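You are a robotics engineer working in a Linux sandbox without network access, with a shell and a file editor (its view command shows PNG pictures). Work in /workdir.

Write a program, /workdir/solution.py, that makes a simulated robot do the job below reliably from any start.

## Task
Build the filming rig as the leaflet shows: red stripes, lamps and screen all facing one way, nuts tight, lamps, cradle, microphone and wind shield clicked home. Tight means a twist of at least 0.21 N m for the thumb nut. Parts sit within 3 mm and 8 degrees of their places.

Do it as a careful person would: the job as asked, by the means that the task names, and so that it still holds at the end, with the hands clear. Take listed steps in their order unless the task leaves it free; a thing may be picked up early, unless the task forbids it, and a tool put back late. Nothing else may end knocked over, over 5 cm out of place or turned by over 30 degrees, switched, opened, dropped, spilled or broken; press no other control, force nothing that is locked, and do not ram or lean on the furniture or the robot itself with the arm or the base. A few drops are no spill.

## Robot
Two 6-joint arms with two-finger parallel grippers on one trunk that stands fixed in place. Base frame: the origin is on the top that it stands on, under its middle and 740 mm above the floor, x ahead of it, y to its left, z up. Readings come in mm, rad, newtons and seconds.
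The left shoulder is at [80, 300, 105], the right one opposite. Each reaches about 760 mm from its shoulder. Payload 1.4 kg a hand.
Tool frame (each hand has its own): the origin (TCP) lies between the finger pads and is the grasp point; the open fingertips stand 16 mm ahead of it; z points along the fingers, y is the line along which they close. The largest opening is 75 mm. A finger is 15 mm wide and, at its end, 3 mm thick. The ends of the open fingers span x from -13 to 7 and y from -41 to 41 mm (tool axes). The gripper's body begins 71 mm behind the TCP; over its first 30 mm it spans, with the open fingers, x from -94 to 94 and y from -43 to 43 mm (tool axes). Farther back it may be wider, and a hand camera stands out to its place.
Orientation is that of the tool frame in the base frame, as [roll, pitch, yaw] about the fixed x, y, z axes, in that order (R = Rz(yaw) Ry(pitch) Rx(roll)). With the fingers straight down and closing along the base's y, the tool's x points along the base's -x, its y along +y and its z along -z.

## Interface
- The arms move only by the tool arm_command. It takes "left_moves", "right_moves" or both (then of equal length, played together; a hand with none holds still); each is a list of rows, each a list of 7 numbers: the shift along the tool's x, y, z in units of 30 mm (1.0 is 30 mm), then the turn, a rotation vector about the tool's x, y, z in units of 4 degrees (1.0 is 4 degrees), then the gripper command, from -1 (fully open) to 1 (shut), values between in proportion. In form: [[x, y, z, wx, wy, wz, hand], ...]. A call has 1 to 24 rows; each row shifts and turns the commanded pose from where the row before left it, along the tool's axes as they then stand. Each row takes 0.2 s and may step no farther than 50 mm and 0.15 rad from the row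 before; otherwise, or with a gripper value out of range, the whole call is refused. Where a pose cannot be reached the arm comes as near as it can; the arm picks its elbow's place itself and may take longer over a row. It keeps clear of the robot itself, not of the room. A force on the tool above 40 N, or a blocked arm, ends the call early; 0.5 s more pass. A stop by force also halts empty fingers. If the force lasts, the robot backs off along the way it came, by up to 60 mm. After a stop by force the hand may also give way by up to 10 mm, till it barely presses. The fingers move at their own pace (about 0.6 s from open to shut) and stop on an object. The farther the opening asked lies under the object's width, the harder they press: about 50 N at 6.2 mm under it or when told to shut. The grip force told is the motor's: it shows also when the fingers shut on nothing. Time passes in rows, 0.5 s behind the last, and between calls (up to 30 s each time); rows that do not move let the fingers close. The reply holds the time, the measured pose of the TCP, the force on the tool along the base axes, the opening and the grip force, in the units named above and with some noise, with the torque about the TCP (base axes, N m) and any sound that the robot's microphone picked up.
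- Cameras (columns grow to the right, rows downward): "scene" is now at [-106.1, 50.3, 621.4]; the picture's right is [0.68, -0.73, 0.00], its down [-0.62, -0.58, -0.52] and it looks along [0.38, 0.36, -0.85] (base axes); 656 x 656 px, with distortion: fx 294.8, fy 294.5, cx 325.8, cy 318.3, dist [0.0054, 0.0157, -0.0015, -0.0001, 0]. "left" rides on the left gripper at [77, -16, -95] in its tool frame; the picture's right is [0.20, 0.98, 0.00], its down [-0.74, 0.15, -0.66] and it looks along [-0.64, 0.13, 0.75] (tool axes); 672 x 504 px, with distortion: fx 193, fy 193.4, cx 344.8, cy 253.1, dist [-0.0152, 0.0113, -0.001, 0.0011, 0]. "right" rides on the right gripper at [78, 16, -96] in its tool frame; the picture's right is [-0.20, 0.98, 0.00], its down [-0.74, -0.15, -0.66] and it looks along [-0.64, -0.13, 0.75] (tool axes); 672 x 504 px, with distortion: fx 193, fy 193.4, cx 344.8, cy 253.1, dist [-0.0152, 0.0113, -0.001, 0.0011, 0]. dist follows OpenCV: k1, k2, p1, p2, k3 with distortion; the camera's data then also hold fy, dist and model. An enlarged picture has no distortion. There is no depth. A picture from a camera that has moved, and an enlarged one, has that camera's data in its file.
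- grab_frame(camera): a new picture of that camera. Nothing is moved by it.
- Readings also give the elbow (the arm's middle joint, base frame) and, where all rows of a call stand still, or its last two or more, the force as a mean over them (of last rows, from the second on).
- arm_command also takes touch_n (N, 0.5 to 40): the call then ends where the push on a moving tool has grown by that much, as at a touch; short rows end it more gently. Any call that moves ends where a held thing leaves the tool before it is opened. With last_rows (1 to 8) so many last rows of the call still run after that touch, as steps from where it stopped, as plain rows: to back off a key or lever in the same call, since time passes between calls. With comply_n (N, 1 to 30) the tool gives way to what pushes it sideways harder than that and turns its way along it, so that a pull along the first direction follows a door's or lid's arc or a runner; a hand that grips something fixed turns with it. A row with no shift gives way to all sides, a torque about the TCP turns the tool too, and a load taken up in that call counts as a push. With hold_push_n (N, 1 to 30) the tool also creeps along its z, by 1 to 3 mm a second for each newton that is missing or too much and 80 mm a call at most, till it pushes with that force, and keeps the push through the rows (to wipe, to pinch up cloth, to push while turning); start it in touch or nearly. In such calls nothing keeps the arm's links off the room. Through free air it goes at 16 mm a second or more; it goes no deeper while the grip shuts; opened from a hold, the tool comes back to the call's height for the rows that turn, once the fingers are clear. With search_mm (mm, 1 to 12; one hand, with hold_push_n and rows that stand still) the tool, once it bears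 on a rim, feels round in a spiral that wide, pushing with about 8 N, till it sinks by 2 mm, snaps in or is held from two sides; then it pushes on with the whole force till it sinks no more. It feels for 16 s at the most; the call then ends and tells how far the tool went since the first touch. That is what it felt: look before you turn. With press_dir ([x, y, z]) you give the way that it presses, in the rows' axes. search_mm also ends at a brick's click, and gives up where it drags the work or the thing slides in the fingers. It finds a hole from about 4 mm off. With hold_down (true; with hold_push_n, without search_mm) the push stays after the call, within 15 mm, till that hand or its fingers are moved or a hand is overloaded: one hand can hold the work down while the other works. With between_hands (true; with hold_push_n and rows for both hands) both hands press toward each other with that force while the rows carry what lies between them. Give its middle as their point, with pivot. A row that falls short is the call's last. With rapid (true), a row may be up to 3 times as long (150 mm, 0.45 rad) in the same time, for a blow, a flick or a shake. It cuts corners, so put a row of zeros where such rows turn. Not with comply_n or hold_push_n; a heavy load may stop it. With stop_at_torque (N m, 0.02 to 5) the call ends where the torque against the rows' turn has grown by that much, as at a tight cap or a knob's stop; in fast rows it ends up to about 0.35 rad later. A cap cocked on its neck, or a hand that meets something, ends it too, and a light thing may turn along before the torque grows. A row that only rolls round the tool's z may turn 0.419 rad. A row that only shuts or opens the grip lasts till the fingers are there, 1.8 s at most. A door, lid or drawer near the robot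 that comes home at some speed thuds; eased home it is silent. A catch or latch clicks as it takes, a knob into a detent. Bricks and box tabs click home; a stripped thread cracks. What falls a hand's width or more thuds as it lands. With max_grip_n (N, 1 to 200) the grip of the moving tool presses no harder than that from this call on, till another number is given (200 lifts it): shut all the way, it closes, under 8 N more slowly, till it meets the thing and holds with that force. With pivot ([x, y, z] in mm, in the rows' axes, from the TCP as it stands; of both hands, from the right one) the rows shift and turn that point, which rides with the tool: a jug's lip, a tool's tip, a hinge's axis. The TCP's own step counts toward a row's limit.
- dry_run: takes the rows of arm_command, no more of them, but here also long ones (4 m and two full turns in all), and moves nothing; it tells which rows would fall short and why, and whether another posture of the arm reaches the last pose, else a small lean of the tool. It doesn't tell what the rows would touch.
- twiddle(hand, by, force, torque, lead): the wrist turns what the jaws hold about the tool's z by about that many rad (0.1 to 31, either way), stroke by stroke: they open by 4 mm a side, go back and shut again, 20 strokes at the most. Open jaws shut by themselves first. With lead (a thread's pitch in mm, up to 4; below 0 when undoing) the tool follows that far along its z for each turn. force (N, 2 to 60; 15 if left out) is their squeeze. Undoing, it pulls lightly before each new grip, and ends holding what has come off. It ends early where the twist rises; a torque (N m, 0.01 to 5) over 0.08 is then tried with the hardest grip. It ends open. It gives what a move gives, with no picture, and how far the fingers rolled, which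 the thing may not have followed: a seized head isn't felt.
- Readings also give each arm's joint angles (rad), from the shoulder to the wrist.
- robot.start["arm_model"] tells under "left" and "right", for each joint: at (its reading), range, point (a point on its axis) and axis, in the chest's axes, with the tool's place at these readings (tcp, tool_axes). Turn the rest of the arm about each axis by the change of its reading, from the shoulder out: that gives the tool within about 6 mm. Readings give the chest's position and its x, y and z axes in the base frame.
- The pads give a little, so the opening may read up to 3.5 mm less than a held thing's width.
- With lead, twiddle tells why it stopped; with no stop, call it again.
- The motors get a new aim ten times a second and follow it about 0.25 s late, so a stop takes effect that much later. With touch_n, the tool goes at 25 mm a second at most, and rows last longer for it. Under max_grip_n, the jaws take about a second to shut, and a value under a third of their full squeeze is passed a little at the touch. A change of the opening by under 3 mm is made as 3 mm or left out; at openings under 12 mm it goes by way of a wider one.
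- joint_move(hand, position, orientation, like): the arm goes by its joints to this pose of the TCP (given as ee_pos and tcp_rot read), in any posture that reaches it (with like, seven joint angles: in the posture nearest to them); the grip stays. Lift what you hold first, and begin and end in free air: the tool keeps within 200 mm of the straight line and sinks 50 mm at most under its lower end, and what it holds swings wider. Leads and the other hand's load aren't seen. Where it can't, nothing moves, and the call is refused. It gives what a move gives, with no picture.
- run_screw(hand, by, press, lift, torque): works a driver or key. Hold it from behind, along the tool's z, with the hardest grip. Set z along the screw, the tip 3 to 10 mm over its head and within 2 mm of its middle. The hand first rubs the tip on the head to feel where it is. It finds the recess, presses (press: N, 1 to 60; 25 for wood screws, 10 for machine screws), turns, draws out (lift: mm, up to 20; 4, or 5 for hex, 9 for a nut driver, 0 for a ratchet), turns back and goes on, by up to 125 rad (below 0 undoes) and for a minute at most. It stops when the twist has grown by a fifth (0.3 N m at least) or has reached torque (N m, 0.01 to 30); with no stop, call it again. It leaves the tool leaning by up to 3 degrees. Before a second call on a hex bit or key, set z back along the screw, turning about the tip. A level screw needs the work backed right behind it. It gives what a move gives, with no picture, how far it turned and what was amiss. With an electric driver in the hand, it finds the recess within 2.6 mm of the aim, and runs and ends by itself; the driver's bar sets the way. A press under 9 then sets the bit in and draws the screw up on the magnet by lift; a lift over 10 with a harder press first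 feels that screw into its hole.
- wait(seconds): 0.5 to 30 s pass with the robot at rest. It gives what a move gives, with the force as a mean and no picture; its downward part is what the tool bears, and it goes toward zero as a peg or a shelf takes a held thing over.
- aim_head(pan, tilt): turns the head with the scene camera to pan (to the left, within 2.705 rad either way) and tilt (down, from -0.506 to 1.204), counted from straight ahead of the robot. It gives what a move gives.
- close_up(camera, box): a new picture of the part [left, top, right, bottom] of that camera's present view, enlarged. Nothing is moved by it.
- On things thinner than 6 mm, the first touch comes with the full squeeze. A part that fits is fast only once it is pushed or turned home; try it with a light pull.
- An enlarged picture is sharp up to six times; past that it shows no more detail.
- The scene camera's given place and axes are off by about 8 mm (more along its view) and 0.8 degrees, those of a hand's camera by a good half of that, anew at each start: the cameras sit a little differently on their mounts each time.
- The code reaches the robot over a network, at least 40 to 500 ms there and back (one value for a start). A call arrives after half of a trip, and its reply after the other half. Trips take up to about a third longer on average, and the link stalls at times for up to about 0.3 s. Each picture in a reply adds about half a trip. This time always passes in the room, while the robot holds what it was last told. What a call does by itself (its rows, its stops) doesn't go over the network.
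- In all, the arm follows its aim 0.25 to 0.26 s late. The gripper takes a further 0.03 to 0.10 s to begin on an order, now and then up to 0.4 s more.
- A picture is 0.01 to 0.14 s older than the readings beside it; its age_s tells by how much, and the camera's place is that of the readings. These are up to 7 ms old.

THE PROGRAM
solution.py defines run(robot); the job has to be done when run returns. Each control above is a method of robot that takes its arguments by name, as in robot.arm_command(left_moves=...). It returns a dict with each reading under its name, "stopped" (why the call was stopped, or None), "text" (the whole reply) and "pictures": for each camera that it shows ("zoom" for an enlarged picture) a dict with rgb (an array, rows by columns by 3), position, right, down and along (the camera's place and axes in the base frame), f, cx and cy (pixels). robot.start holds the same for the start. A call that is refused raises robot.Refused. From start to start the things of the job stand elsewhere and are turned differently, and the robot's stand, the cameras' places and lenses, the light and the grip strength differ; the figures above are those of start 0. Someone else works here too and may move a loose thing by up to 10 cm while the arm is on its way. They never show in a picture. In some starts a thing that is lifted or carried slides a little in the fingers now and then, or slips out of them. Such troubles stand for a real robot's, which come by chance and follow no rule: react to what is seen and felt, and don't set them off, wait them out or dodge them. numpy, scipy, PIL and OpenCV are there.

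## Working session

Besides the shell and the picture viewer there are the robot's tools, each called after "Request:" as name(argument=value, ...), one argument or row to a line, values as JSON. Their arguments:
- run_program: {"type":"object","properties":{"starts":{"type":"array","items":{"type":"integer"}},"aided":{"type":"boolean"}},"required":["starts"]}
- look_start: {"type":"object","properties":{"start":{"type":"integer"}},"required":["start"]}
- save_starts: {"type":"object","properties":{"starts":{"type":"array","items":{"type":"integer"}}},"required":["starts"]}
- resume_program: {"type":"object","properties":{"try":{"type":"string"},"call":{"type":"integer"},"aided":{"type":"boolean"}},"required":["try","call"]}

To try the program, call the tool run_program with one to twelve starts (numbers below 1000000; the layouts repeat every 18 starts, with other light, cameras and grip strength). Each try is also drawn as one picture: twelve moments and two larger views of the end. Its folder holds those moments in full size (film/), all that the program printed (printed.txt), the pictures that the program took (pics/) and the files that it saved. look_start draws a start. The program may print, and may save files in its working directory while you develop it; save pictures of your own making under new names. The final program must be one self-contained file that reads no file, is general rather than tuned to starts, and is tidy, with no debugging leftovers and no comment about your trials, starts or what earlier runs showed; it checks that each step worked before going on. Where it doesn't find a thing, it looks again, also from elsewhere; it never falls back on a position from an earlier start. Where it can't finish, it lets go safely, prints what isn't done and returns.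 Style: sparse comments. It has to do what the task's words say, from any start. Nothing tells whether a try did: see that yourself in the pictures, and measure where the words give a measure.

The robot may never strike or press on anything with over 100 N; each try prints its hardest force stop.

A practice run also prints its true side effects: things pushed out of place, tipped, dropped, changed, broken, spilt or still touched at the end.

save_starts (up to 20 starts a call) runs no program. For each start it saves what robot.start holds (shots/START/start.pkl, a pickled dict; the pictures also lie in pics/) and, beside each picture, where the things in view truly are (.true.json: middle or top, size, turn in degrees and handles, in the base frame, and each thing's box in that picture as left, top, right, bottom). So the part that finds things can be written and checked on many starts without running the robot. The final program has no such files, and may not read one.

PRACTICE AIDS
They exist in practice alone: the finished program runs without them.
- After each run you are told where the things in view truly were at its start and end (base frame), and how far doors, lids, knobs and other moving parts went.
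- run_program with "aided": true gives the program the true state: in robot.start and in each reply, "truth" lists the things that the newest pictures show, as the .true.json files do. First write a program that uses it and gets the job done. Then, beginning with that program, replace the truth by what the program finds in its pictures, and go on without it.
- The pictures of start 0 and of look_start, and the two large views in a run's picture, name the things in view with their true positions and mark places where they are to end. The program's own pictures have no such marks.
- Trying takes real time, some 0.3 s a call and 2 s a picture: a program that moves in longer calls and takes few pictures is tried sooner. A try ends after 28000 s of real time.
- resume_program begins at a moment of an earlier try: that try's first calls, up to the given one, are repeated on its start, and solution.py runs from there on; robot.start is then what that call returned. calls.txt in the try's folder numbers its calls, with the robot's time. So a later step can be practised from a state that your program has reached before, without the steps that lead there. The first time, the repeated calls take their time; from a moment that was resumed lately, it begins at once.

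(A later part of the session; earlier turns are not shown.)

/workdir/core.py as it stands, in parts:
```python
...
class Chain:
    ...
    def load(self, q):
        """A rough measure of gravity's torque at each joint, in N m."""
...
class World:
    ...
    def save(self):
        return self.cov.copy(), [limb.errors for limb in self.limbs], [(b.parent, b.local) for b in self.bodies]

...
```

Request:
run_program(
  starts=[3006,3007,3008,3009,3011,3013,3014,3018,3020,3023,3024,3026],
)

```text
start 3006: the program ran to its end; ended at 1793 s after 1105 calls; force stops 0; side effects: none; picture: runs/039_start3006/film.png
truly, at the start (base frame, mm): rig base middle [240.0, 400.0, 61.0], turned 90.0 degrees; cross bar middle [395.0, 383.0, 7.0], turned 87.0 degrees; spacer tube middle [272.0, 727.0, 44.0], turned 98.0 degrees; battery pack middle [195.0, 55.0, 31.0], turned 82.0 degrees; warm filter middle [245.0, 48.0, 35.0], turned 82.0 degrees; spacer tube middle [263.0, 788.0, 44.0], turned 98.0 degrees; battery pack middle [209.0, 150.0, 31.0], turned 82.0 degrees; warm filter middle [258.0, 143.0, 35.0], turned 82.0 degrees; smartphone middle [158.0, 710.0, 40.0], turned 98.0 degrees; shutter remote middle [393.0, 79.0, 9.0], turned 61.0 degrees; thumb nut middle [447.0, 617.0, 8.0], turned 83.0 degrees; video lamp middle [132.0, 64.0, 44.0], turned 82.0 degrees; thumb nut middle [398.0, 697.0, 8.0], turned 105.0 degrees; video lamp middle [146.0, 159.0, 44.0], turned 82.0 degrees; phone cradle middle [213.0, 718.0, 45.0], turned 98.0 degrees; stick microphone middle [281.0, 665.0, 49.0], turned 98.0 degrees
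truly, at the end (base frame, mm): rig base middle [240.0, 400.0, 61.0], turned 90.0 degrees; cross bar middle [199.0, 399.0, 99.0], turned 90.0 degrees; spacer tube middle [200.0, 324.0, 52.0], turned 75.0 degrees; battery pack middle [183.0, 535.0, 155.0], turned 90.0 degrees; warm filter middle [212.0, 534.0, 151.0], turned 90.0 degrees; battery pack middle [182.0, 265.0, 155.0], turned 90.0 degrees; warm filter middle [212.0, 265.0, 151.0], turned 90.0 degrees; smartphone middle [200.0, 399.0, 170.0], turned 90.0 degrees; shutter remote middle [269.0, 446.0, 21.0], turned 90.0 degrees; thumb nut middle [200.0, 475.0, 113.0], turned 41.0 degrees; video lamp middle [195.0, 264.0, 130.0], turned 90.0 degrees; thumb nut middle [200.0, 325.0, 113.0], turned 41.0 degrees; video lamp middle [196.0, 534.0, 130.0], turned 90.0 degrees; phone cradle middle [199.0, 399.0, 131.0], turned 90.0 degrees; wind shield middle [270.0, 350.0, 91.0], turned 105.0 degrees; lamp holder middle [192.0, 104.0, 10.0], turned 82.0 degrees
Trouble with the lamp: a pose is out of reach.
Trouble with the lamp: a pose is out of reach.

start 3007: the program ran to its end; ended at 1520 s after 967 calls; force stops 0; side effects: none; picture: runs/039_start3007/film.png
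truly, at the start (base frame, mm): rig base middle [240.0, 400.0, 61.0], turned 90.0 degrees; cross bar middle [393.0, 385.0, 7.0], turned 97.0 degrees; spacer tube middle [262.0, 719.0, 44.0], turned 65.0 degrees; battery pack middle [193.0, 36.0, 31.0], turned 83.0 degrees; warm filter middle [242.0, 30.0, 35.0], turned 83.0 degrees; spacer tube middle [288.0, 775.0, 44.0], turned 65.0 degrees; battery pack middle [205.0, 132.0, 31.0], turned 83.0 degrees; warm filter middle [255.0, 125.0, 35.0], turned 83.0 degrees; smartphone middle [158.0, 767.0, 40.0], turned 65.0 degrees; shutter remote middle [426.0, 133.0, 9.0], turned 88.0 degrees; thumb nut middle [304.0, 571.0, 8.0], turned 108.0 degrees; video lamp middle [129.0, 44.0, 44.0], turned 83.0 degrees; thumb nut middle [422.0, 617.0, 8.0], turned 104.0 degrees; video lamp middle [142.0, 140.0, 44.0], turned 83.0 degrees; phone cradle middle [208.0, 744.0, 45.0], turned 65.0 degrees; stick microphone middle [236.0, 662.0, 49.0], turned 65.0 degrees
truly, at the end (base frame, mm): rig base middle [240.0, 400.0, 61.0], turned 90.0 degrees; cross bar middle [200.0, 400.0, 99.0], turned 90.0 degrees; spacer tube middle [200.0, 324.0, 52.0], turned 60.0 degrees; battery pack middle [183.0, 535.0, 155.0], turned 90.0 degrees; warm filter middle [212.0, 535.0, 151.0], turned 90.0 degrees; spacer tube middle [200.0, 475.0, 52.0], turned 60.0 degrees; battery pack middle [184.0, 265.0, 155.0], turned 91.0 degrees; warm filter middle [213.0, 265.0, 151.0], turned 91.0 degrees; smartphone middle [200.0, 401.0, 170.0], turned 90.0 degrees; shutter remote middle [270.0, 444.0, 21.0], turned 90.0 degrees; thumb nut middle [200.0, 325.0, 113.0], turned 42.0 degrees; video lamp middle [197.0, 265.0, 130.0], turned 90.0 degrees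; thumb nut middle [200.0, 475.0, 113.0], turned 71.0 degrees; video lamp middle [195.0, 535.0, 130.0], turned 90.0 degrees; phone cradle middle [200.0, 400.0, 131.0], turned 90.0 degrees; wind shield middle [270.0, 350.0, 91.0], turned 150.0 degrees

start 3008: the program ran to its end; ended at 1826 s after 1060 calls; force stops 0; side effects: none; picture: runs/039_start3008/film.png
truly, at the start (base frame, mm): rig base middle [240.0, 300.0, 61.0], turned 90.0 degrees; cross bar middle [406.0, 304.0, 7.0], turned 95.0 degrees; spacer tube middle [263.0, 601.0, 44.0], turned 98.0 degrees; battery pack middle [195.0, -82.0, 31.0], turned 93.0 degrees; warm filter middle [245.0, -79.0, 35.0], turned 93.0 degrees; spacer tube middle [255.0, 662.0, 44.0], turned 98.0 degrees; battery pack middle [190.0, 14.0, 31.0], turned 93.0 degrees; warm filter middle [240.0, 17.0, 35.0], turned 93.0 degrees; smartphone middle [149.0, 585.0, 40.0], turned 98.0 degrees; shutter remote middle [408.0, 3.0, 9.0], turned 126.0 degrees; thumb nut middle [412.0, 511.0, 8.0], turned 68.0 degrees; video lamp middle [132.0, -85.0, 44.0], turned 93.0 degrees; thumb nut middle [393.0, 589.0, 8.0], turned 110.0 degrees; video lamp middle [126.0, 11.0, 44.0], turned 93.0 degrees; phone cradle middle [204.0, 593.0, 45.0], turned 98.0 degrees; stick microphone middle [272.0, 539.0, 49.0], turned 98.0 degrees
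truly, at the end (base frame, mm): rig base middle [240.0, 300.0, 61.0], turned 90.0 degrees; cross bar middle [200.0, 301.0, 99.0], turned 90.0 degrees; spacer tube middle [200.0, 225.0, 52.0], turned 45.0 degrees; battery pack middle [184.0, 436.0, 155.0], turned 90.0 degrees; warm filter middle [213.0, 436.0, 151.0], turned 90.0 degrees; spacer tube middle [199.0, 375.0, 52.0], turned 105.0 degrees; battery pack middle [184.0, 166.0, 155.0], turned 90.0 degrees; warm filter middle [212.0, 165.0, 151.0], turned 90.0 degrees; smartphone middle [200.0, 300.0, 170.0], turned 90.0 degrees; shutter remote middle [270.0, 344.0, 21.0], turned 90.0 degrees; thumb nut middle [200.0, 225.0, 113.0], turned -21.0 degrees; video lamp middle [196.0, 166.0, 130.0], turned 90.0 degrees; thumb nut middle [200.0, 375.0, 113.0], turned 70.0 degrees; video lamp middle [197.0, 436.0, 130.0], turned 90.0 degrees; phone cradle middle [200.0, 301.0, 131.0], turned 90.0 degrees; stick microphone middle [270.0, 250.0, 55.0], turned 60.0 degrees

start 3009: the program ran to its end; ended at 1833 s after 1041 calls; force stops 0; side effects: none; picture: runs/039_start3009/film.png
truly, at the start (base frame, mm): rig base middle [240.0, 400.0, 61.0], turned 90.0 degrees; cross bar middle [406.0, 391.0, 7.0], turned 74.0 degrees; spacer tube middle [248.0, 705.0, 44.0], turned 76.0 degrees; battery pack middle [203.0, 108.0, 31.0], turned 92.0 degrees; warm filter middle [253.0, 110.0, 35.0], turned 92.0 degrees; spacer tube middle [264.0, 765.0, 44.0], turned 76.0 degrees; battery pack middle [200.0, 204.0, 31.0], turned 92.0 degrees; warm filter middle [250.0, 206.0, 35.0], turned 92.0 degrees; smartphone middle [137.0, 734.0, 40.0], turned 76.0 degrees; shutter remote middle [345.0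, 73.0, 9.0], turned 92.0 degrees; thumb nut middle [384.0, 620.0, 8.0], turned 124.0 degrees; video lamp middle [139.0, 107.0, 44.0], turned 92.0 degrees; thumb nut middle [341.0, 686.0, 8.0], turned 119.0 degrees; video lamp middle [136.0, 203.0, 44.0], turned 92.0 degrees; phone cradle middle [190.0, 720.0, 45.0], turned 76.0 degrees; stick microphone middle [233.0, 645.0, 49.0], turned 76.0 degrees
truly, at the end (base frame, mm): rig base middle [240.0, 400.0, 61.0], turned 90.0 degrees; cross bar middle [200.0, 399.0, 99.0], turned 90.0 degrees; spacer tube middle [200.0, 325.0, 52.0], turned 60.0 degrees; battery pack middle [184.0, 534.0, 155.0], turned 90.0 degrees; warm filter middle [213.0, 534.0, 151.0], turned 90.0 degrees; spacer tube middle [201.0, 475.0, 52.0], turned 60.0 degrees; battery pack middle [183.0, 264.0, 155.0], turned 90.0 degrees; warm filter middle [212.0, 265.0, 151.0], turned 91.0 degrees; smartphone middle [200.0, 400.0, 170.0], turned 89.0 degrees; shutter remote middle [270.0, 444.0, 21.0], turned 90.0 degrees; thumb nut middle [200.0, 325.0, 113.0], turned 72.0 degrees; video lamp middle [196.0, 264.0, 130.0], turned 91.0 degrees; thumb nut middle [200.0, 475.0, 113.0], turned 69.0 degrees; video lamp middle [196.0, 534.0, 130.0], turned 90.0 degrees; phone cradle middle [200.0, 399.0, 131.0], turned 90.0 degrees; wind shield middle [270.0, 350.0, 91.0], turned 120.0 degrees

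start 3011: the program ran to its end; ended at 1586 s after 1002 calls; force stops 0; side effects: none; picture: runs/039_start3011/film.png
truly, at the start (base frame, mm): rig base middle [240.0, 400.0, 61.0], turned 90.0 degrees; cross bar middle [385.0, 423.0, 7.0], turned 82.0 degrees; spacer tube middle [236.0, 683.0, 44.0], turned 94.0 degrees; battery pack middle [245.0, 75.0, 31.0], turned 103.0 degrees; warm filter middle [294.0, 86.0, 35.0], turned 103.0 degrees; spacer tube middle [232.0, 745.0, 44.0], turned 94.0 degrees; battery pack middle [223.0, 169.0, 31.0], turned 103.0 degrees; warm filter middle [272.0, 180.0, 35.0], turned 103.0 degrees; smartphone middle [121.0, 676.0, 40.0], turned 94.0 degrees; shutter remote middle [385.0, 83.0, 9.0], turned 114.0 degrees; thumb nut middle [303.0, 653.0, 8.0], turned 94.0 degrees; video lamp middle [183.0, 61.0, 44.0], turned 103.0 degrees; thumb nut middle [374.0, 720.0, 8.0], turned 113.0 degrees; video lamp middle [161.0, 154.0, 44.0], turned 103.0 degrees; phone cradle middle [176.0, 679.0, 45.0], turned 94.0 degrees; stick microphone middle [240.0, 621.0, 49.0], turned 94.0 degrees
truly, at the end (base frame, mm): rig base middle [240.0, 400.0, 61.0], turned 90.0 degrees; cross bar middle [200.0, 400.0, 99.0], turned 90.0 degrees; spacer tube middle [200.0, 324.0, 52.0], turned 75.0 degrees; battery pack middle [184.0, 535.0, 155.0], turned 90.0 degrees; warm filter middle [213.0, 535.0, 151.0], turned 90.0 degrees; spacer tube middle [200.0, 475.0, 52.0], turned 75.0 degrees; battery pack middle [184.0, 265.0, 155.0], turned 90.0 degrees; warm filter middle [213.0, 265.0, 151.0], turned 91.0 degrees; smartphone middle [200.0, 400.0, 170.0], turned 91.0 degrees; shutter remote middle [270.0, 444.0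, 21.0], turned 90.0 degrees; thumb nut middle [200.0, 325.0, 113.0], turned 43.0 degrees; video lamp middle [196.0, 265.0, 130.0], turned 91.0 degrees; thumb nut middle [200.0, 475.0, 113.0], turned 70.0 degrees; video lamp middle [196.0, 535.0, 130.0], turned 90.0 degrees; phone cradle middle [200.0, 400.0, 131.0], turned 90.0 degrees; wind shield middle [270.0, 350.0, 91.0], turned 119.0 degrees

start 3013: the program ran to its end; ended at 2149 s after 1313 calls; force stops 0; side effects: none; picture: runs/039_start3013/film.png
truly, at the start (base frame, mm): rig base middle [240.0, 300.0, 61.0], turned 90.0 degrees; cross bar middle [413.0, 324.0, 7.0], turned 78.0 degrees; spacer tube middle [270.0, 573.0, 44.0], turned 98.0 degrees; battery pack middle [235.0, -97.0, 31.0], turned 81.0 degrees; warm filter middle [285.0, -105.0, 35.0], turned 81.0 degrees; spacer tube middle [261.0, 635.0, 44.0], turned 98.0 degrees; battery pack middle [250.0, -2.0, 31.0], turned 81.0 degrees; warm filter middle [300.0, -10.0, 35.0], turned 81.0 degrees; smartphone middle [156.0, 556.0, 40.0], turned 98.0 degrees; shutter remote middle [392.0, -2.0, 9.0], turned 100.0 degrees; thumb nut middle [366.0, 522.0, 8.0], turned 80.0 degrees; video lamp middle [172.0, -87.0, 44.0], turned 81.0 degrees; thumb nut middle [436.0, 553.0, 8.0], turned 62.0 degrees; video lamp middle [187.0, 8.0, 44.0], turned 81.0 degrees; phone cradle middle [210.0, 564.0, 45.0], turned 98.0 degrees; stick microphone middle [279.0, 512.0, 49.0], turned 98.0 degrees
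truly, at the end (base frame, mm): rig base middle [240.0, 300.0, 61.0], turned 90.0 degrees; cross bar middle [199.0, 300.0, 99.0], turned 90.0 degrees; spacer tube middle [200.0, 225.0, 52.0], turned 45.0 degrees; battery pack middle [183.0, 435.0, 155.0], turned 89.0 degrees; warm filter middle [212.0, 435.0, 151.0], turned 89.0 degrees; spacer tube middle [200.0, 376.0, 52.0], turned 90.0 degrees; battery pack middle [183.0, 165.0, 155.0], turned 90.0 degrees; warm filter middle [212.0, 165.0, 151.0], turned 90.0 degrees; smartphone middle [200.0, 299.0, 170.0], turned 91.0 degrees; shutter remote middle [270.0, 344.0, 21.0], turned 90.0 degrees; thumb nut middle [200.0, 225.0, 113.0], turned -18.0 degrees; video lamp middle [196.0, 165.0, 130.0], turned 90.0 degrees; thumb nut middle [200.0, 375.0, 113.0], turned -81.0 degrees; video lamp middle [195.0, 435.0, 130.0], turned 89.0 degrees; phone cradle middle [199.0, 300.0, 131.0], turned 90.0 degrees; stick microphone middle [270.0, 250.0, 55.0], turned 60.0 degrees
Trouble with the bar: it has slipped out.
Trouble with the bar: it has slipped out.
Trouble with the nut: it has slipped out.
Trouble with the lamp: something is in the hand's way.
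Trouble with the lamp: something is in the hand's way.
Trouble with the lamp: something is in the hand's way.
Trouble with the lamp: something is in the hand's way.

start 3014: the program ran to its end; ended at 1759 s after 966 calls; force stops 0; side effects: none; picture: runs/039_start3014/film.png
truly, at the start (base frame, mm): rig base middle [240.0, 400.0, 61.0], turned 90.0 degrees; cross bar middle [425.0, 402.0, 7.0], turned 85.0 degrees; spacer tube middle [271.0, 707.0, 44.0], turned 77.0 degrees; battery pack middle [233.0, 59.0, 31.0], turned 119.0 degrees; warm filter middle [277.0, 83.0, 35.0], turned 119.0 degrees; spacer tube middle [285.0, 767.0, 44.0], turned 77.0 degrees; battery pack middle [186.0, 142.0, 31.0], turned 119.0 degrees; warm filter middle [230.0, 167.0, 35.0], turned 119.0 degrees; smartphone middle [159.0, 733.0, 40.0], turned 77.0 degrees; shutter remote middle [369.0, 94.0, 9.0], turned 122.0 degrees; thumb nut middle [272.0, 570.0, 8.0], turned 99.0 degrees; video lamp middle [177.0, 27.0, 44.0], turned 119.0 degrees; thumb nut middle [405.0, 716.0, 8.0], turned 60.0 degrees; video lamp middle [130.0, 111.0, 44.0], turned 119.0 degrees; phone cradle middle [212.0, 720.0, 45.0], turned 77.0 degrees; stick microphone middle [257.0, 646.0, 49.0], turned 77.0 degrees
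truly, at the end (base frame, mm): rig base middle [240.0, 400.0, 61.0], turned 90.0 degrees; cross bar middle [200.0, 400.0, 99.0], turned 90.0 degrees; spacer tube middle [200.0, 325.0, 52.0], turned 60.0 degrees; battery pack middle [182.0, 535.0, 155.0], turned 90.0 degrees; warm filter middle [211.0, 535.0, 151.0], turned 91.0 degrees; spacer tube middle [200.0, 475.0, 52.0], turned 74.0 degrees; battery pack middle [184.0, 265.0, 155.0], turned 91.0 degrees; warm filter middle [213.0, 265.0, 151.0], turned 91.0 degrees; smartphone middle [200.0, 401.0, 170.0], turned 91.0 degrees; shutter remote middle [270.0, 445.0, 21.0], turned 90.0 degrees; thumb nut middle [200.0, 325.0, 113.0], turned 12.0 degrees; video lamp middle [197.0, 265.0, 130.0], turned 91.0 degrees; thumb nut middle [200.0, 475.0, 113.0], turned 38.0 degrees; video lamp middle [195.0, 535.0, 130.0], turned 90.0 degrees; phone cradle middle [200.0, 400.0, 131.0], turned 90.0 degrees; wind shield middle [270.0, 350.0, 91.0], turned 121.0 degrees

start 3018: the program ran to its end; ended at 2103 s after 1110 calls; force stops 0; side effects: none; picture: runs/039_start3018/film.png
truly, at the start (base frame, mm): rig base middle [240.0, 300.0, 61.0], turned 90.0 degrees; cross bar middle [406.0, 294.0, 7.0], turned 94.0 degrees; spacer tube middle [285.0, 589.0, 44.0], turned 98.0 degrees; battery pack middle [177.0, -83.0, 31.0], turned 78.0 degrees; warm filter middle [226.0, -93.0, 35.0], turned 78.0 degrees; spacer tube middle [277.0, 651.0, 44.0], turned 98.0 degrees; battery pack middle [197.0, 11.0, 31.0], turned 78.0 degrees; warm filter middle [246.0, 1.0, 35.0], turned 78.0 degrees; smartphone middle [172.0, 573.0, 40.0], turned 98.0 degrees; shutter remote middle [364.0, -41.0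, 9.0], turned 124.0 degrees; thumb nut middle [393.0, 507.0, 8.0], turned 71.0 degrees; video lamp middle [115.0, -70.0, 44.0], turned 78.0 degrees; thumb nut middle [457.0, 577.0, 8.0], turned 96.0 degrees; video lamp middle [134.0, 24.0, 44.0], turned 78.0 degrees; phone cradle middle [226.0, 581.0, 45.0], turned 98.0 degrees; stick microphone middle [294.0, 528.0, 49.0], turned 98.0 degrees
truly, at the end (base frame, mm): rig base middle [240.0, 300.0, 61.0], turned 90.0 degrees; cross bar middle [200.0, 300.0, 99.0], turned 90.0 degrees; spacer tube middle [200.0, 225.0, 52.0], turned 45.0 degrees; battery pack middle [184.0, 435.0, 155.0], turned 89.0 degrees; warm filter middle [213.0, 435.0, 151.0], turned 89.0 degrees; spacer tube middle [200.0, 376.0, 52.0], turned 90.0 degrees; battery pack middle [183.0, 165.0, 155.0], turned 89.0 degrees; warm filter middle [212.0, 164.0, 151.0], turned 90.0 degrees; smartphone middle [200.0, 300.0, 170.0], turned 90.0 degrees; shutter remote middle [269.0, 344.0, 21.0], turned 90.0 degrees; thumb nut middle [200.0, 225.0, 113.0], turned -19.0 degrees; video lamp middle [196.0, 165.0, 130.0], turned 89.0 degrees; thumb nut middle [200.0, 375.0, 113.0], turned 38.0 degrees; video lamp middle [197.0, 435.0, 130.0], turned 89.0 degrees; phone cradle middle [200.0, 300.0, 131.0], turned 89.0 degrees; stick microphone middle [270.0, 250.0, 55.0], turned 60.0 degrees
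Trouble with the battery: it has slipped out.

start 3020: the program ran to its end; ended at 1616 s after 1036 calls; force stops 0; side effects: none; picture: runs/039_start3020/film.png
truly, at the start (base frame, mm): rig base middle [240.0, 300.0, 61.0], turned 90.0 degrees; cross bar middle [409.0, 283.0, 7.0], turned 103.0 degrees; spacer tube middle [284.0, 589.0, 44.0], turned 88.0 degrees; battery pack middle [198.0, -70.0, 31.0], turned 65.0 degrees; warm filter middle [243.0, -91.0, 35.0], turned 65.0 degrees; spacer tube middle [286.0, 651.0, 44.0], turned 88.0 degrees; battery pack middle [238.0, 17.0, 31.0], turned 65.0 degrees; warm filter middle [283.0, -4.0, 35.0], turned 65.0 degrees; smartphone middle [169.0, 593.0, 40.0], turned 88.0 degrees; shutter remote middle [432.0, -12.0, 9.0], turned 73.0 degrees; thumb nut middle [431.0, 478.0, 8.0], turned 116.0 degrees; video lamp middle [140.0, -44.0, 44.0], turned 65.0 degrees; thumb nut middle [357.0, 583.0, 8.0], turned 100.0 degrees; video lamp middle [180.0, 44.0, 44.0], turned 65.0 degrees; phone cradle middle [224.0, 591.0, 45.0], turned 88.0 degrees; stick microphone middle [282.0, 527.0, 49.0], turned 88.0 degrees
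truly, at the end (base frame, mm): rig base middle [240.0, 300.0, 61.0], turned 90.0 degrees; cross bar middle [200.0, 300.0, 99.0], turned 90.0 degrees; spacer tube middle [200.0, 224.0, 52.0], turned 30.0 degrees; battery pack middle [183.0, 435.0, 155.0], turned 90.0 degrees; warm filter middle [212.0, 435.0, 151.0], turned 90.0 degrees; spacer tube middle [200.0, 375.0, 52.0], turned 90.0 degrees; battery pack middle [183.0, 165.0, 155.0], turned 90.0 degrees; warm filter middle [212.0, 165.0, 151.0], turned 90.0 degrees; smartphone middle [200.0, 299.0, 170.0], turned 90.0 degrees; shutter remote middle [271.0, 345.0, 21.0], turned 90.0 degrees; thumb nut middle [200.0, 225.0, 113.0], turned 42.0 degrees; video lamp middle [195.0, 165.0, 130.0], turned 90.0 degrees; thumb nut middle [200.0, 375.0, 113.0], turned 41.0 degrees; video lamp middle [196.0, 435.0, 130.0], turned 90.0 degrees; phone cradle middle [200.0, 300.0, 131.0], turned 90.0 degrees; stick microphone middle [270.0, 250.0, 55.0], turned 60.0 degrees

start 3023: the program ran to its end; ended at 1729 s after 1025 calls; force stops 0; side effects: none; picture: runs/039_start3023/film.png
truly, at the start (base frame, mm): rig base middle [240.0, 300.0, 61.0], turned 90.0 degrees; cross bar middle [390.0, 327.0, 7.0], turned 77.0 degrees; spacer tube middle [237.0, 628.0, 44.0], turned 80.0 degrees; battery pack middle [228.0, -65.0, 31.0], turned 104.0 degrees; warm filter middle [276.0, -53.0, 35.0], turned 104.0 degrees; spacer tube middle [247.0, 689.0, 44.0], turned 80.0 degrees; battery pack middle [205.0, 28.0, 31.0], turned 104.0 degrees; warm filter middle [253.0, 40.0, 35.0], turned 104.0 degrees; smartphone middle [124.0, 647.0, 40.0], turned 80.0 degrees; shutter remote middle [367.0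, -29.0, 9.0], turned 90.0 degrees; thumb nut middle [232.0, 485.0, 8.0], turned 111.0 degrees; video lamp middle [166.0, -80.0, 44.0], turned 104.0 degrees; thumb nut middle [333.0, 573.0, 8.0], turned 64.0 degrees; video lamp middle [143.0, 13.0, 44.0], turned 104.0 degrees; phone cradle middle [178.0, 638.0, 45.0], turned 80.0 degrees; stick microphone middle [227.0, 567.0, 49.0], turned 80.0 degrees
truly, at the end (base frame, mm): rig base middle [240.0, 300.0, 61.0], turned 90.0 degrees; cross bar middle [200.0, 299.0, 99.0], turned 90.0 degrees; spacer tube middle [200.0, 225.0, 52.0], turned 30.0 degrees; battery pack middle [184.0, 435.0, 155.0], turned 89.0 degrees; warm filter middle [213.0, 434.0, 151.0], turned 90.0 degrees; spacer tube middle [200.0, 376.0, 52.0], turned 76.0 degrees; battery pack middle [183.0, 165.0, 155.0], turned 89.0 degrees; warm filter middle [212.0, 164.0, 151.0], turned 90.0 degrees; smartphone middle [200.0, 299.0, 170.0], turned 90.0 degrees; shutter remote middle [270.0, 344.0, 21.0], turned 90.0 degrees; thumb nut middle [200.0, 375.0, 113.0], turned 72.0 degrees; video lamp middle [195.0, 164.0, 130.0], turned 90.0 degrees; thumb nut middle [200.0, 225.0, 113.0], turned -20.0 degrees; video lamp middle [197.0, 434.0, 130.0], turned 89.0 degrees; phone cradle middle [200.0, 299.0, 131.0], turned 90.0 degrees; stick microphone middle [270.0, 250.0, 55.0], turned -15.0 degrees

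start 3024: the program ran to its end; ended at 1467 s after 1000 calls; force stops 0; side effects: none; picture: runs/039_start3024/film.png
truly, at the start (base frame, mm): rig base middle [240.0, 400.0, 61.0], turned 90.0 degrees; cross bar middle [395.0, 383.0, 7.0], turned 87.0 degrees; spacer tube middle [272.0, 727.0, 44.0], turned 98.0 degrees; battery pack middle [195.0, 55.0, 31.0], turned 82.0 degrees; warm filter middle [245.0, 48.0, 35.0], turned 82.0 degrees; spacer tube middle [263.0, 788.0, 44.0], turned 98.0 degrees; battery pack middle [209.0, 150.0, 31.0], turned 82.0 degrees; warm filter middle [258.0, 143.0, 35.0], turned 82.0 degrees; smartphone middle [158.0, 710.0, 40.0], turned 98.0 degrees; shutter remote middle [393.0, 79.0, 9.0], turned 61.0 degrees; thumb nut middle [447.0, 617.0, 8.0], turned 83.0 degrees; video lamp middle [132.0, 64.0, 44.0], turned 82.0 degrees; thumb nut middle [398.0, 697.0, 8.0], turned 105.0 degrees; video lamp middle [146.0, 159.0, 44.0], turned 82.0 degrees; phone cradle middle [213.0, 718.0, 45.0], turned 98.0 degrees; stick microphone middle [281.0, 665.0, 49.0], turned 98.0 degrees
truly, at the end (base frame, mm): rig base middle [240.0, 400.0, 61.0], turned 90.0 degrees; cross bar middle [199.0, 400.0, 99.0], turned 90.0 degrees; spacer tube middle [200.0, 325.0, 52.0], turned 75.0 degrees; battery pack middle [183.0, 535.0, 155.0], turned 91.0 degrees; warm filter middle [211.0, 535.0, 151.0], turned 90.0 degrees; spacer tube middle [200.0, 475.0, 52.0], turned 75.0 degrees; battery pack middle [184.0, 265.0, 155.0], turned 91.0 degrees; warm filter middle [212.0, 265.0, 151.0], turned 91.0 degrees; smartphone middle [200.0, 399.0, 170.0], turned 90.0 degrees; shutter remote middle [270.0, 446.0, 21.0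], turned 90.0 degrees; thumb nut middle [200.0, 475.0, 113.0], turned 41.0 degrees; video lamp middle [196.0, 265.0, 130.0], turned 91.0 degrees; thumb nut middle [200.0, 325.0, 113.0], turned 70.0 degrees; video lamp middle [195.0, 535.0, 130.0], turned 90.0 degrees; phone cradle middle [199.0, 400.0, 131.0], turned 90.0 degrees; wind shield middle [270.0, 350.0, 91.0], turned 106.0 degrees

start 3026: the program ran to its end; ended at 1878 s after 1148 calls; force stops 0; side effects: none; picture: runs/039_start3026/film.png
truly, at the start (base frame, mm): rig base middle [240.0, 300.0, 61.0], turned 90.0 degrees; cross bar middle [406.0, 304.0, 7.0], turned 95.0 degrees; spacer tube middle [263.0, 601.0, 44.0], turned 98.0 degrees; battery pack middle [195.0, -82.0, 31.0], turned 93.0 degrees; warm filter middle [245.0, -79.0, 35.0], turned 93.0 degrees; spacer tube middle [255.0, 662.0, 44.0], turned 98.0 degrees; battery pack middle [190.0, 14.0, 31.0], turned 93.0 degrees; warm filter middle [240.0, 17.0, 35.0], turned 93.0 degrees; smartphone middle [149.0, 585.0, 40.0], turned 98.0 degrees; shutter remote middle [408.0, 3.0, 9.0], turned 126.0 degrees; thumb nut middle [412.0, 511.0, 8.0], turned 68.0 degrees; video lamp middle [132.0, -85.0, 44.0], turned 93.0 degrees; thumb nut middle [393.0, 589.0, 8.0], turned 110.0 degrees; video lamp middle [126.0, 11.0, 44.0], turned 93.0 degrees; phone cradle middle [204.0, 593.0, 45.0], turned 98.0 degrees; stick microphone middle [272.0, 539.0, 49.0], turned 98.0 degrees
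truly, at the end (base frame, mm): rig base middle [240.0, 300.0, 61.0], turned 90.0 degrees; cross bar middle [199.0, 300.0, 99.0], turned 90.0 degrees; spacer tube middle [200.0, 225.0, 52.0], turned 45.0 degrees; battery pack middle [183.0, 436.0, 155.0], turned 90.0 degrees; warm filter middle [212.0, 436.0, 151.0], turned 89.0 degrees; spacer tube middle [200.0, 375.0, 52.0], turned 105.0 degrees; battery pack middle [182.0, 166.0, 155.0], turned 90.0 degrees; warm filter middle [212.0, 166.0, 151.0], turned 90.0 degrees; smartphone middle [199.0, 300.0, 170.0], turned 90.0 degrees; shutter remote middle [270.0, 344.0, 21.0], turned 90.0 degrees; thumb nut middle [200.0, 225.0, 113.0], turned -21.0 degrees; video lamp middle [195.0, 165.0, 130.0], turned 90.0 degrees; thumb nut middle [200.0, 375.0, 113.0], turned 70.0 degrees; video lamp middle [196.0, 435.0, 130.0], turned 90.0 degrees; phone cradle middle [199.0, 300.0, 131.0], turned 90.0 degrees; stick microphone middle [270.0, 250.0, 55.0], turned 60.0 degrees
Trouble with the nut: it has slipped out.
Trouble with the nut: it has to be picked up anew.
```

```bash
cd /workdir && cat rest_t.py | head -5; ls /tmp/*.py; ls runs/039_start3006/film; cat runs/039_start3006/printed.txt; cat runs/039_start3013/printed.txt
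```

```text
"""Offline: which resting poses on a free spot have a plan. rest_t.py RUN steps"""
import sys;sys.path.insert(0,'/workdir')
from dev import *
import re
so=sys.stdout; run=sys.argv[1]; t=open(f'runs/{run}/dev.txt').read()
/tmp/a.py
/tmp/a62.py
/tmp/b.py
/tmp/bt.py
/tmp/c.py
/tmp/circ.py
/tmp/d.py
/tmp/e.py
/tmp/e1.py
/tmp/e2.py
/tmp/e3.py
/tmp/f.py
/tmp/fr.py
/tmp/h1.py
/tmp/h2.py
/tmp/h3.py
/tmp/j4.py
/tmp/knee.py
/tmp/knee2.py
/tmp/lean_t.py
/tmp/m.py
/tmp/mont.py
/tmp/n1.py
/tmp/n2.py
/tmp/n3.py
/tmp/offs.py
/tmp/plan_cmp.py
/tmp/pnp.py
/tmp/push_t.py
/tmp/seq.py
/tmp/sh.py
/tmp/short.py
/tmp/short_t.py
/tmp/t30.py
/tmp/t31.py
/tmp/t32.py
/tmp/t33.py
/tmp/t40.py
/tmp/t41.py
/tmp/texts.py
00_0s.png
01_61s.png
02_113s.png
03_181s.png
04_282s.png
05_435s.png
06_600s.png
07_782s.png
08_965s.png
09_1189s.png
10_1465s.png
11_1793s.png
Trouble with the lamp: a pose is out of reach.
Trouble with the lamp: a pose is out of reach.
Trouble with the bar: it has slipped out.
Trouble with the bar: it has slipped out.
Trouble with the nut: it has slipped out.
Trouble with the lamp: something is in the hand's way.
Trouble with the lamp: something is in the hand's way.
Trouble with the lamp: something is in the hand's way.
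Trouble with the lamp: something is in the hand's way.
```

View /workdir/runs/039_start3006/film.png

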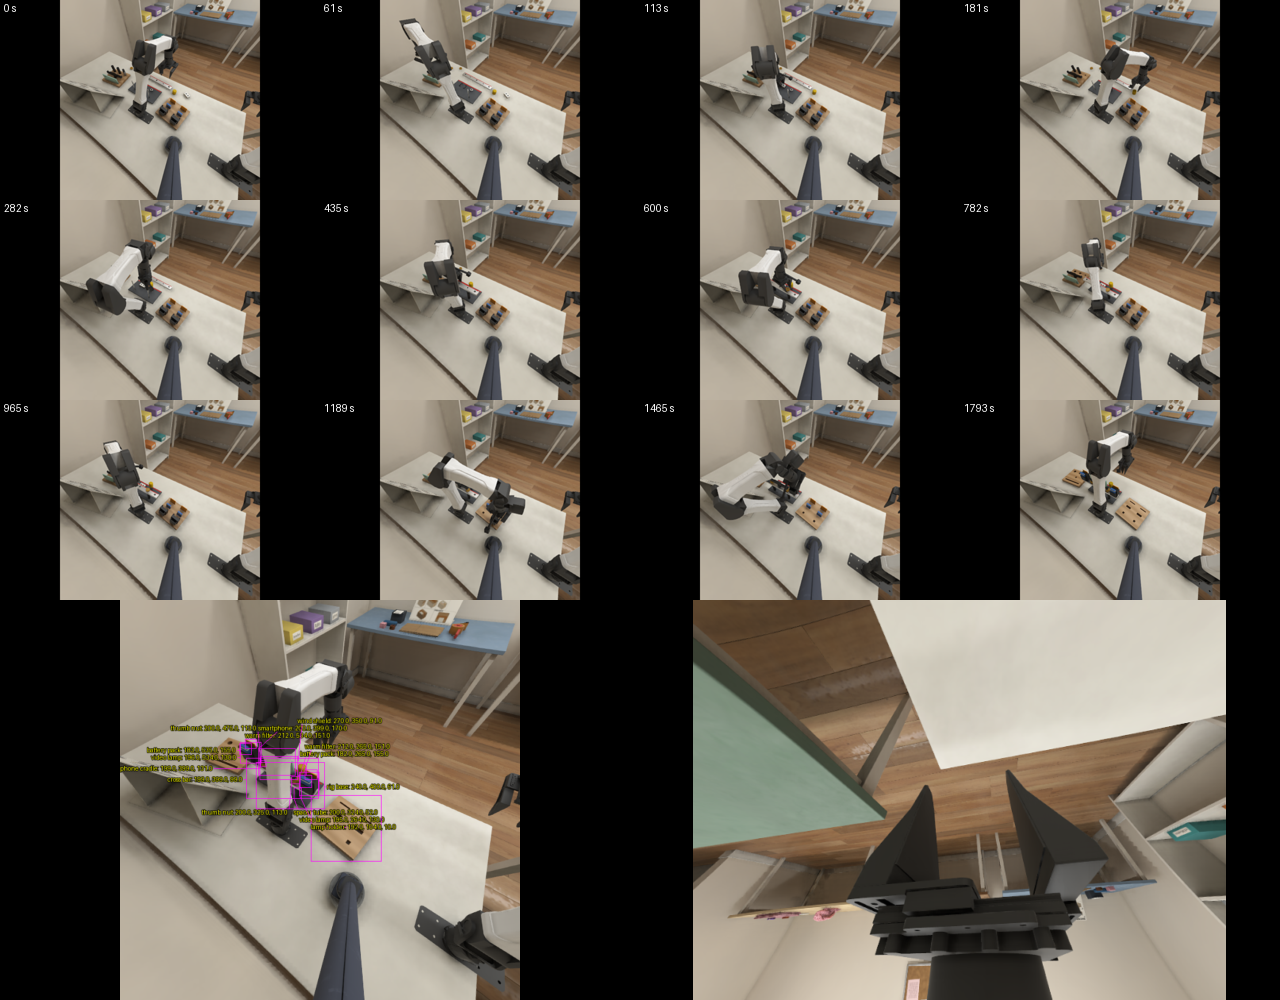

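View /workdir/runs/039_start3013/film.png

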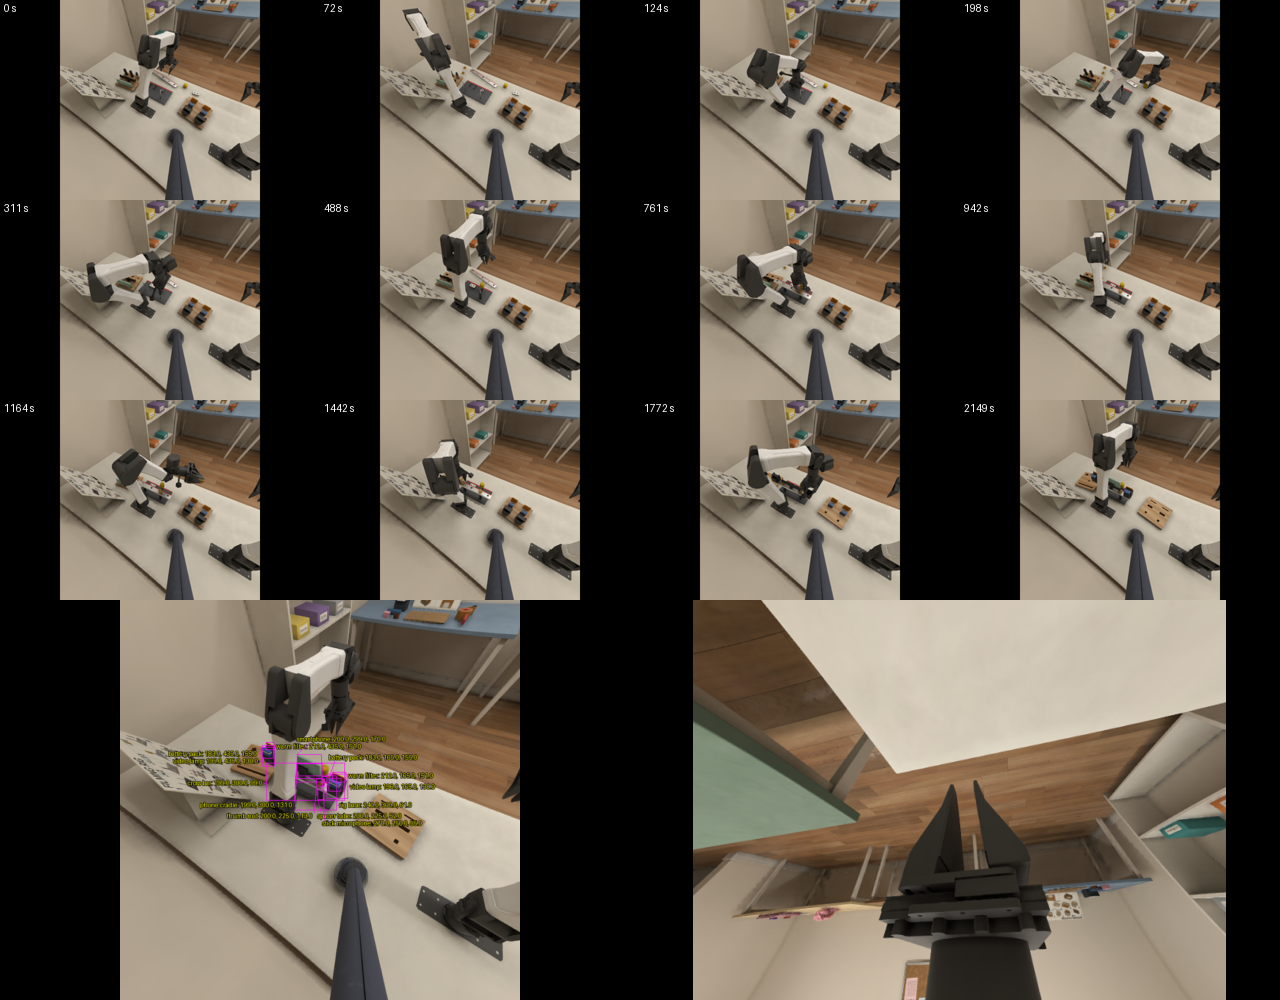

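```bash
cd /workdir && cat /tmp/mont.py; cat /tmp/seq.py; ls runs/039_start3013/pics | tail -4; ls runs/039_start3013/pics | wc -l; cat runs/039_start3013/pics/$(ls runs/039_start3013/pics | grep json | tail -1)
```

```text
import sys, glob, os
from PIL import Image, ImageDraw
runs = sorted(glob.glob(sys.argv[1]))
n = int(sys.argv[3]) if len(sys.argv) > 3 else 4
W = 380
sheet = Image.new("RGB", (W * n, 285 * len(runs)))
for r, d in enumerate(runs):
    files = sorted(glob.glob(d + "/pics/*.png"), key=lambda f: int(os.path.basename(f).split("_")[0]))
    for c, f in enumerate(files[-n:]):
        im = Image.open(f).convert("RGB")
        im.thumbnail((W, 285))
        ImageDraw.Draw(im).text((4, 4), d[-9:] + " " + os.path.basename(f), fill=(255, 255, 0))
        sheet.paste(im, (c * W, r * 285))
sheet.save(sys.argv[2])
import sys, glob, os
from PIL import Image, ImageDraw
d, a, b, out = sys.argv[1], int(sys.argv[2]), int(sys.argv[3]), sys.argv[4]
files = sorted(glob.glob(d + "/pics/*.png"), key=lambda f: int(os.path.basename(f).split("_")[0]))
files = [f for f in files if a <= int(os.path.basename(f).split("_")[0]) <= b]
n = 4; W = 400; H = 300
sheet = Image.new("RGB", (W * n, H * ((len(files) + n - 1) // n)))
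for i, f in enumerate(files):
    im = Image.open(f).convert("RGB"); im.thumbnail((W, H))
    ImageDraw.Draw(im).text((4, 4), os.path.basename(f), fill=(255, 255, 0))
    sheet.paste(im, (i % n * W, i // n * H))
sheet.save(out); print(len(files))
984_left.json
984_left.png
990_left.json
990_left.png
506
{"position": [107.5, 421.1, 262.3], "right": [-0.2276, 0.9737, 0.004], "down": [0.6116, 0.1397, 0.7787], "along": [0.7577, 0.1797, -0.6274], "f": 193.0, "cx": 344.8, "cy": 253.1, "fy": 193.4, "dist": [-0.0152, 0.0113, -0.001, 0.0011, 0], "model": "radial", "age_s": 0.024}
```

```bash
cd /workdir && python3 - <<'E'
import glob,os
from PIL import Image, ImageDraw
runs=sorted(glob.glob('runs/039_*')); W,H=500,375
sheet=Image.new('RGB',(W*4,H*3))
for i,d in enumerate(runs):
    fs=sorted(glob.glob(d+'/pics/*.png'),key=lambda f:int(os.path.basename(f).split('_')[0]))
    f=[f for f in fs if 'zoom' not in f and 'scene' not in f][-1]
    im=Image.open(f).convert('RGB'); im.thumbnail((W,H)); ImageDraw.Draw(im).text((4,4),d[-4:]+' '+os.path.basename(f),fill=(255,255,0)); sheet.paste(im,(i%4*W,i//4*H))
sheet.save('/tmp/end039.png')
E
cat > /tmp/cam.py <<'E'
import sys,glob,os,json,numpy as np
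d,a,b=sys.argv[1],int(sys.argv[2]),int(sys.argv[3])
calls={int(l.split()[0]):l.split() for l in open(d+'/calls.txt')}
pics={int(os.path.basename(f).split('_')[0]):f for f in glob.glob(d+'/pics/*.json')}
line=''
for n in range(a,b+1):
    if n not in calls: break
    if n in pics:
        j=json.load(open(pics[n])); print(line); line=''
        print(n,calls[n][1],os.path.basename(pics[n])[:-5],np.round(j['position']),np.round(j['along'],2),end='   ')
    else: line+=' '+{'arm_command':'A','joint_move':'J','wait':'w'}.get(calls[n][3],calls[n][3])+f'({calls[n][1]})'
print(line)
E
python3 /tmp/cam.py runs/039_start3006 560 800 | cut -c1-260
```

```text
 J(906.1) w(907.3) close_up(907.5) A(909.7) A(914.5) A(915.6) A(920.5)
567 921.4 567_left [126. 397. 221.] [ 0.63  0.53 -0.57]    w(922.6) close_up(922.8) A(924.3) A(929.1)
572 930.0 572_left [265. 400. 249.] [-0.49  0.46 -0.74]   
573 934.8 573_zoom [265. 401. 249.] [-0.49  0.46 -0.74]    J(935.8) w(937.0) close_up(937.2) A(938.6)
578 943.7 578_zoom [266. 401. 226.] [-0.51  0.45 -0.73]    A(944.8) A(949.8) J(950.8) w(952.0) close_up(952.2) A(953.6) A(958.7)
586 959.8 586_zoom [266. 403. 223.] [-0.5   0.46 -0.73]    A(965.0) J(965.9) w(967.1) close_up(967.3) A(968.7) A(973.6)
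593 974.7 593_zoom [266. 402. 223.] [-0.5   0.46 -0.73]    A(979.5) J(980.4) w(981.6) close_up(981.9) A(983.8) A(988.6) A(989.7)
601 994.5 601_zoom [267. 403. 222.] [-0.51  0.45 -0.73]    J(995.5) w(996.7) close_up(996.9) A(998.4) A(1003.2) A(1004.1)
608 1008.9 608_zoom [266. 403. 223.] [-0.5   0.46 -0.73]    J(1009.9) w(1011.1) close_up(1011.3) A(1012.7) A(1017.8) A(1018.7)
615 1023.7 615_zoom [266. 403. 221.] [-0.5   0.46 -0.73]    J(1024.7) w(1025.9) close_up(1026.1) A(1027.6) A(1032.6) A(1033.8) A(1038.8)
623 1039.8 623_zoom [266. 403. 221.] [-0.5   0.46 -0.73]    w(1041.0) close_up(1041.2) A(1042.6) A(1043.7) A(1047.7) J(1048.7)
630 1049.8 630_zoom [266. 402. 220.] [-0.51  0.46 -0.73]    A(1052.3) J(1053.2) w(1054.4) close_up(1054.6) A(1056.2) A(1057.2)
637 1058.1 637_zoom [266. 402. 220.] [-0.5   0.46 -0.73]    A(1059.0) A(1060.3) A(1061.2) A(1063.2) J(1065.3) A(1068.4) w(1069.6)
645 1069.8 645_zoom [266. 402. 219.] [-0.51  0.45 -0.73]    A(1071.3) w(1072.5) close_up(1072.8) A(1075.4) w(1076.6) close_up(1076.8)
652 1078.3 652_zoom [266. 403. 218.] [-0.51  0.46 -0.73]    w(1079.5) A(1080.4) w(1081.6) A(1083.1) A(1084.8) w(1086.0)
659 1086.2 659_zoom [266. 403. 218.] [-0.5   0.46 -0.73]    J(1088.6) A(1093.5) w(1094.7) grab_frame(1094.9) A(1097.0) w(1098.3)
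666 1098.5 666_zoom [266. 402. 218.] [-0.5   0.46 -0.73]    A(1100.5) w(1101.8) close_up(1102.0) A(1104.0) w(1105.2) A(1107.0) A(1108.1)
674 1109.3 674_zoom [266. 403. 216.] [-0.51  0.46 -0.73]    A(1110.4) A(1113.3) w(1114.6) grab_frame(1114.8) J(1117.3) A(1119.2)
681 1124.2 681_zoom [267. 402. 217.] [-0.5   0.46 -0.73]    w(1125.4) grab_frame(1125.6) A(1127.6) w(1128.8) close_up(1129.0) A(1131.6) w(1132.8) close_up(1133.0)
690 1134.7 690_zoom [229. 385. 222.] [-0.21  0.61 -0.76]    w(1135.9) A(1137.3) A(1139.3) w(1140.5) grab_frame(1140.7) J(1144.5) A(1146.2) A(1151.3) A(1152.8) w(1154.0)
701 1154.3 701_left [256. 610. 196.] [-0.27  0.71 -0.65]    A(1157.1) w(1158.3) close_up(1158.5)
705 1160.6 705_zoom [255. 611. 182.] [-0.28  0.7  -0.65]    w(1161.8) close_up(1162.0)
708 1163.9 708_zoom [255. 612. 127.] [-0.28  0.7  -0.65]    w(1165.1) A(1166.9) A(1168.2) A(1169.2) A(1170.1) A(1171.4) A(1172.6)
716 1175.2 716_left [255. 612. 152.] [-0.28  0.71 -0.64]    w(1176.4) grab_frame(1176.6) J(1179.4)
720 1180.8 720_left [217. 298. 239.] [-0.16  0.76 -0.63]    A(1186.3) A(1187.5)
723 1188.7 723_zoom [217. 298. 229.] [-0.17  0.75 -0.64]    grab_frame(1188.9) A(1190.7)
726 1191.9 726_zoom [218. 298. 225.] [-0.17  0.75 -0.64]    close_up(1192.1) A(1194.2) w(1195.5) close_up(1195.7) A(1197.2) w(1198.5) A(1199.4) w(1200.6)
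735 1202.0 735_left [210. 294. 263.] [-0.09  0.8  -0.6 ]    A(1203.8) w(1205.0) grab_frame(1205.2) J(1208.4)
740 1212.5 740_left [ 62. 169. 183.] [ 0.82  0.05 -0.58]    w(1213.8) grab_frame(1214.0) A(1219.3)
744 1220.6 744_zoom [ 63. 166. 173.] [ 0.82  0.05 -0.57]    close_up(1220.8) A(1223.5)
747 1224.8 747_zoom [ 63. 166. 137.] [ 0.82  0.05 -0.56]    close_up(1225.0) A(1227.5) w(1228.7) A(1229.7) w(1230.9)
753 1231.8 753_left [ 64. 167. 159.] [ 0.82  0.05 -0.56]    w(1233.0) A(1234.0) w(1235.2) A(1236.6) A(1240.9)
759 1245.1 759_left [108. 508. 253.] [ 0.78  0.1  -0.61]    A(1249.5) A(1250.6)
762 1251.9 762_zoom [111. 508. 243.] [ 0.78  0.09 -0.63]    close_up(1252.1) A(1254.8)
765 1256.0 765_zoom [112. 507. 238.] [ 0.77  0.08 -0.63]    close_up(1256.2) A(1258.7) w(1259.9) A(1260.8) w(1262.0) A(1263.0) w(1264.2) A(1265.1) A(1266.3) J(1267.2)
776 1269.3 776_left [110. 506. 269.] [ 0.78  0.1  -0.62]    A(1274.8) A(1276.9) w(1278.2) J(1279.8) A(1283.7) w(1285.0)
783 1285.2 783_left [ 44.  75. 174.] [ 0.88  0.03 -0.48]    J(1289.0) A(1291.5)
786 1292.7 786_zoom [ 46.  75. 163.] [ 0.88  0.03 -0.47]    grab_frame(1292.9) J(1296.8)
789 1300.9 789_zoom [ 47.  74. 125.] [ 0.88  0.02 -0.47]    w(1302.2) grab_frame(1302.4) J(1306.7) A(1309.6) w(1310.8) grab_frame(1311.0) J(1316.2)
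797 1321.7 797_left [ 47.  76. 146.] [ 0.88  0.04 -0.47]    w(1322.9) J(1324.8) A(1326.9)
```

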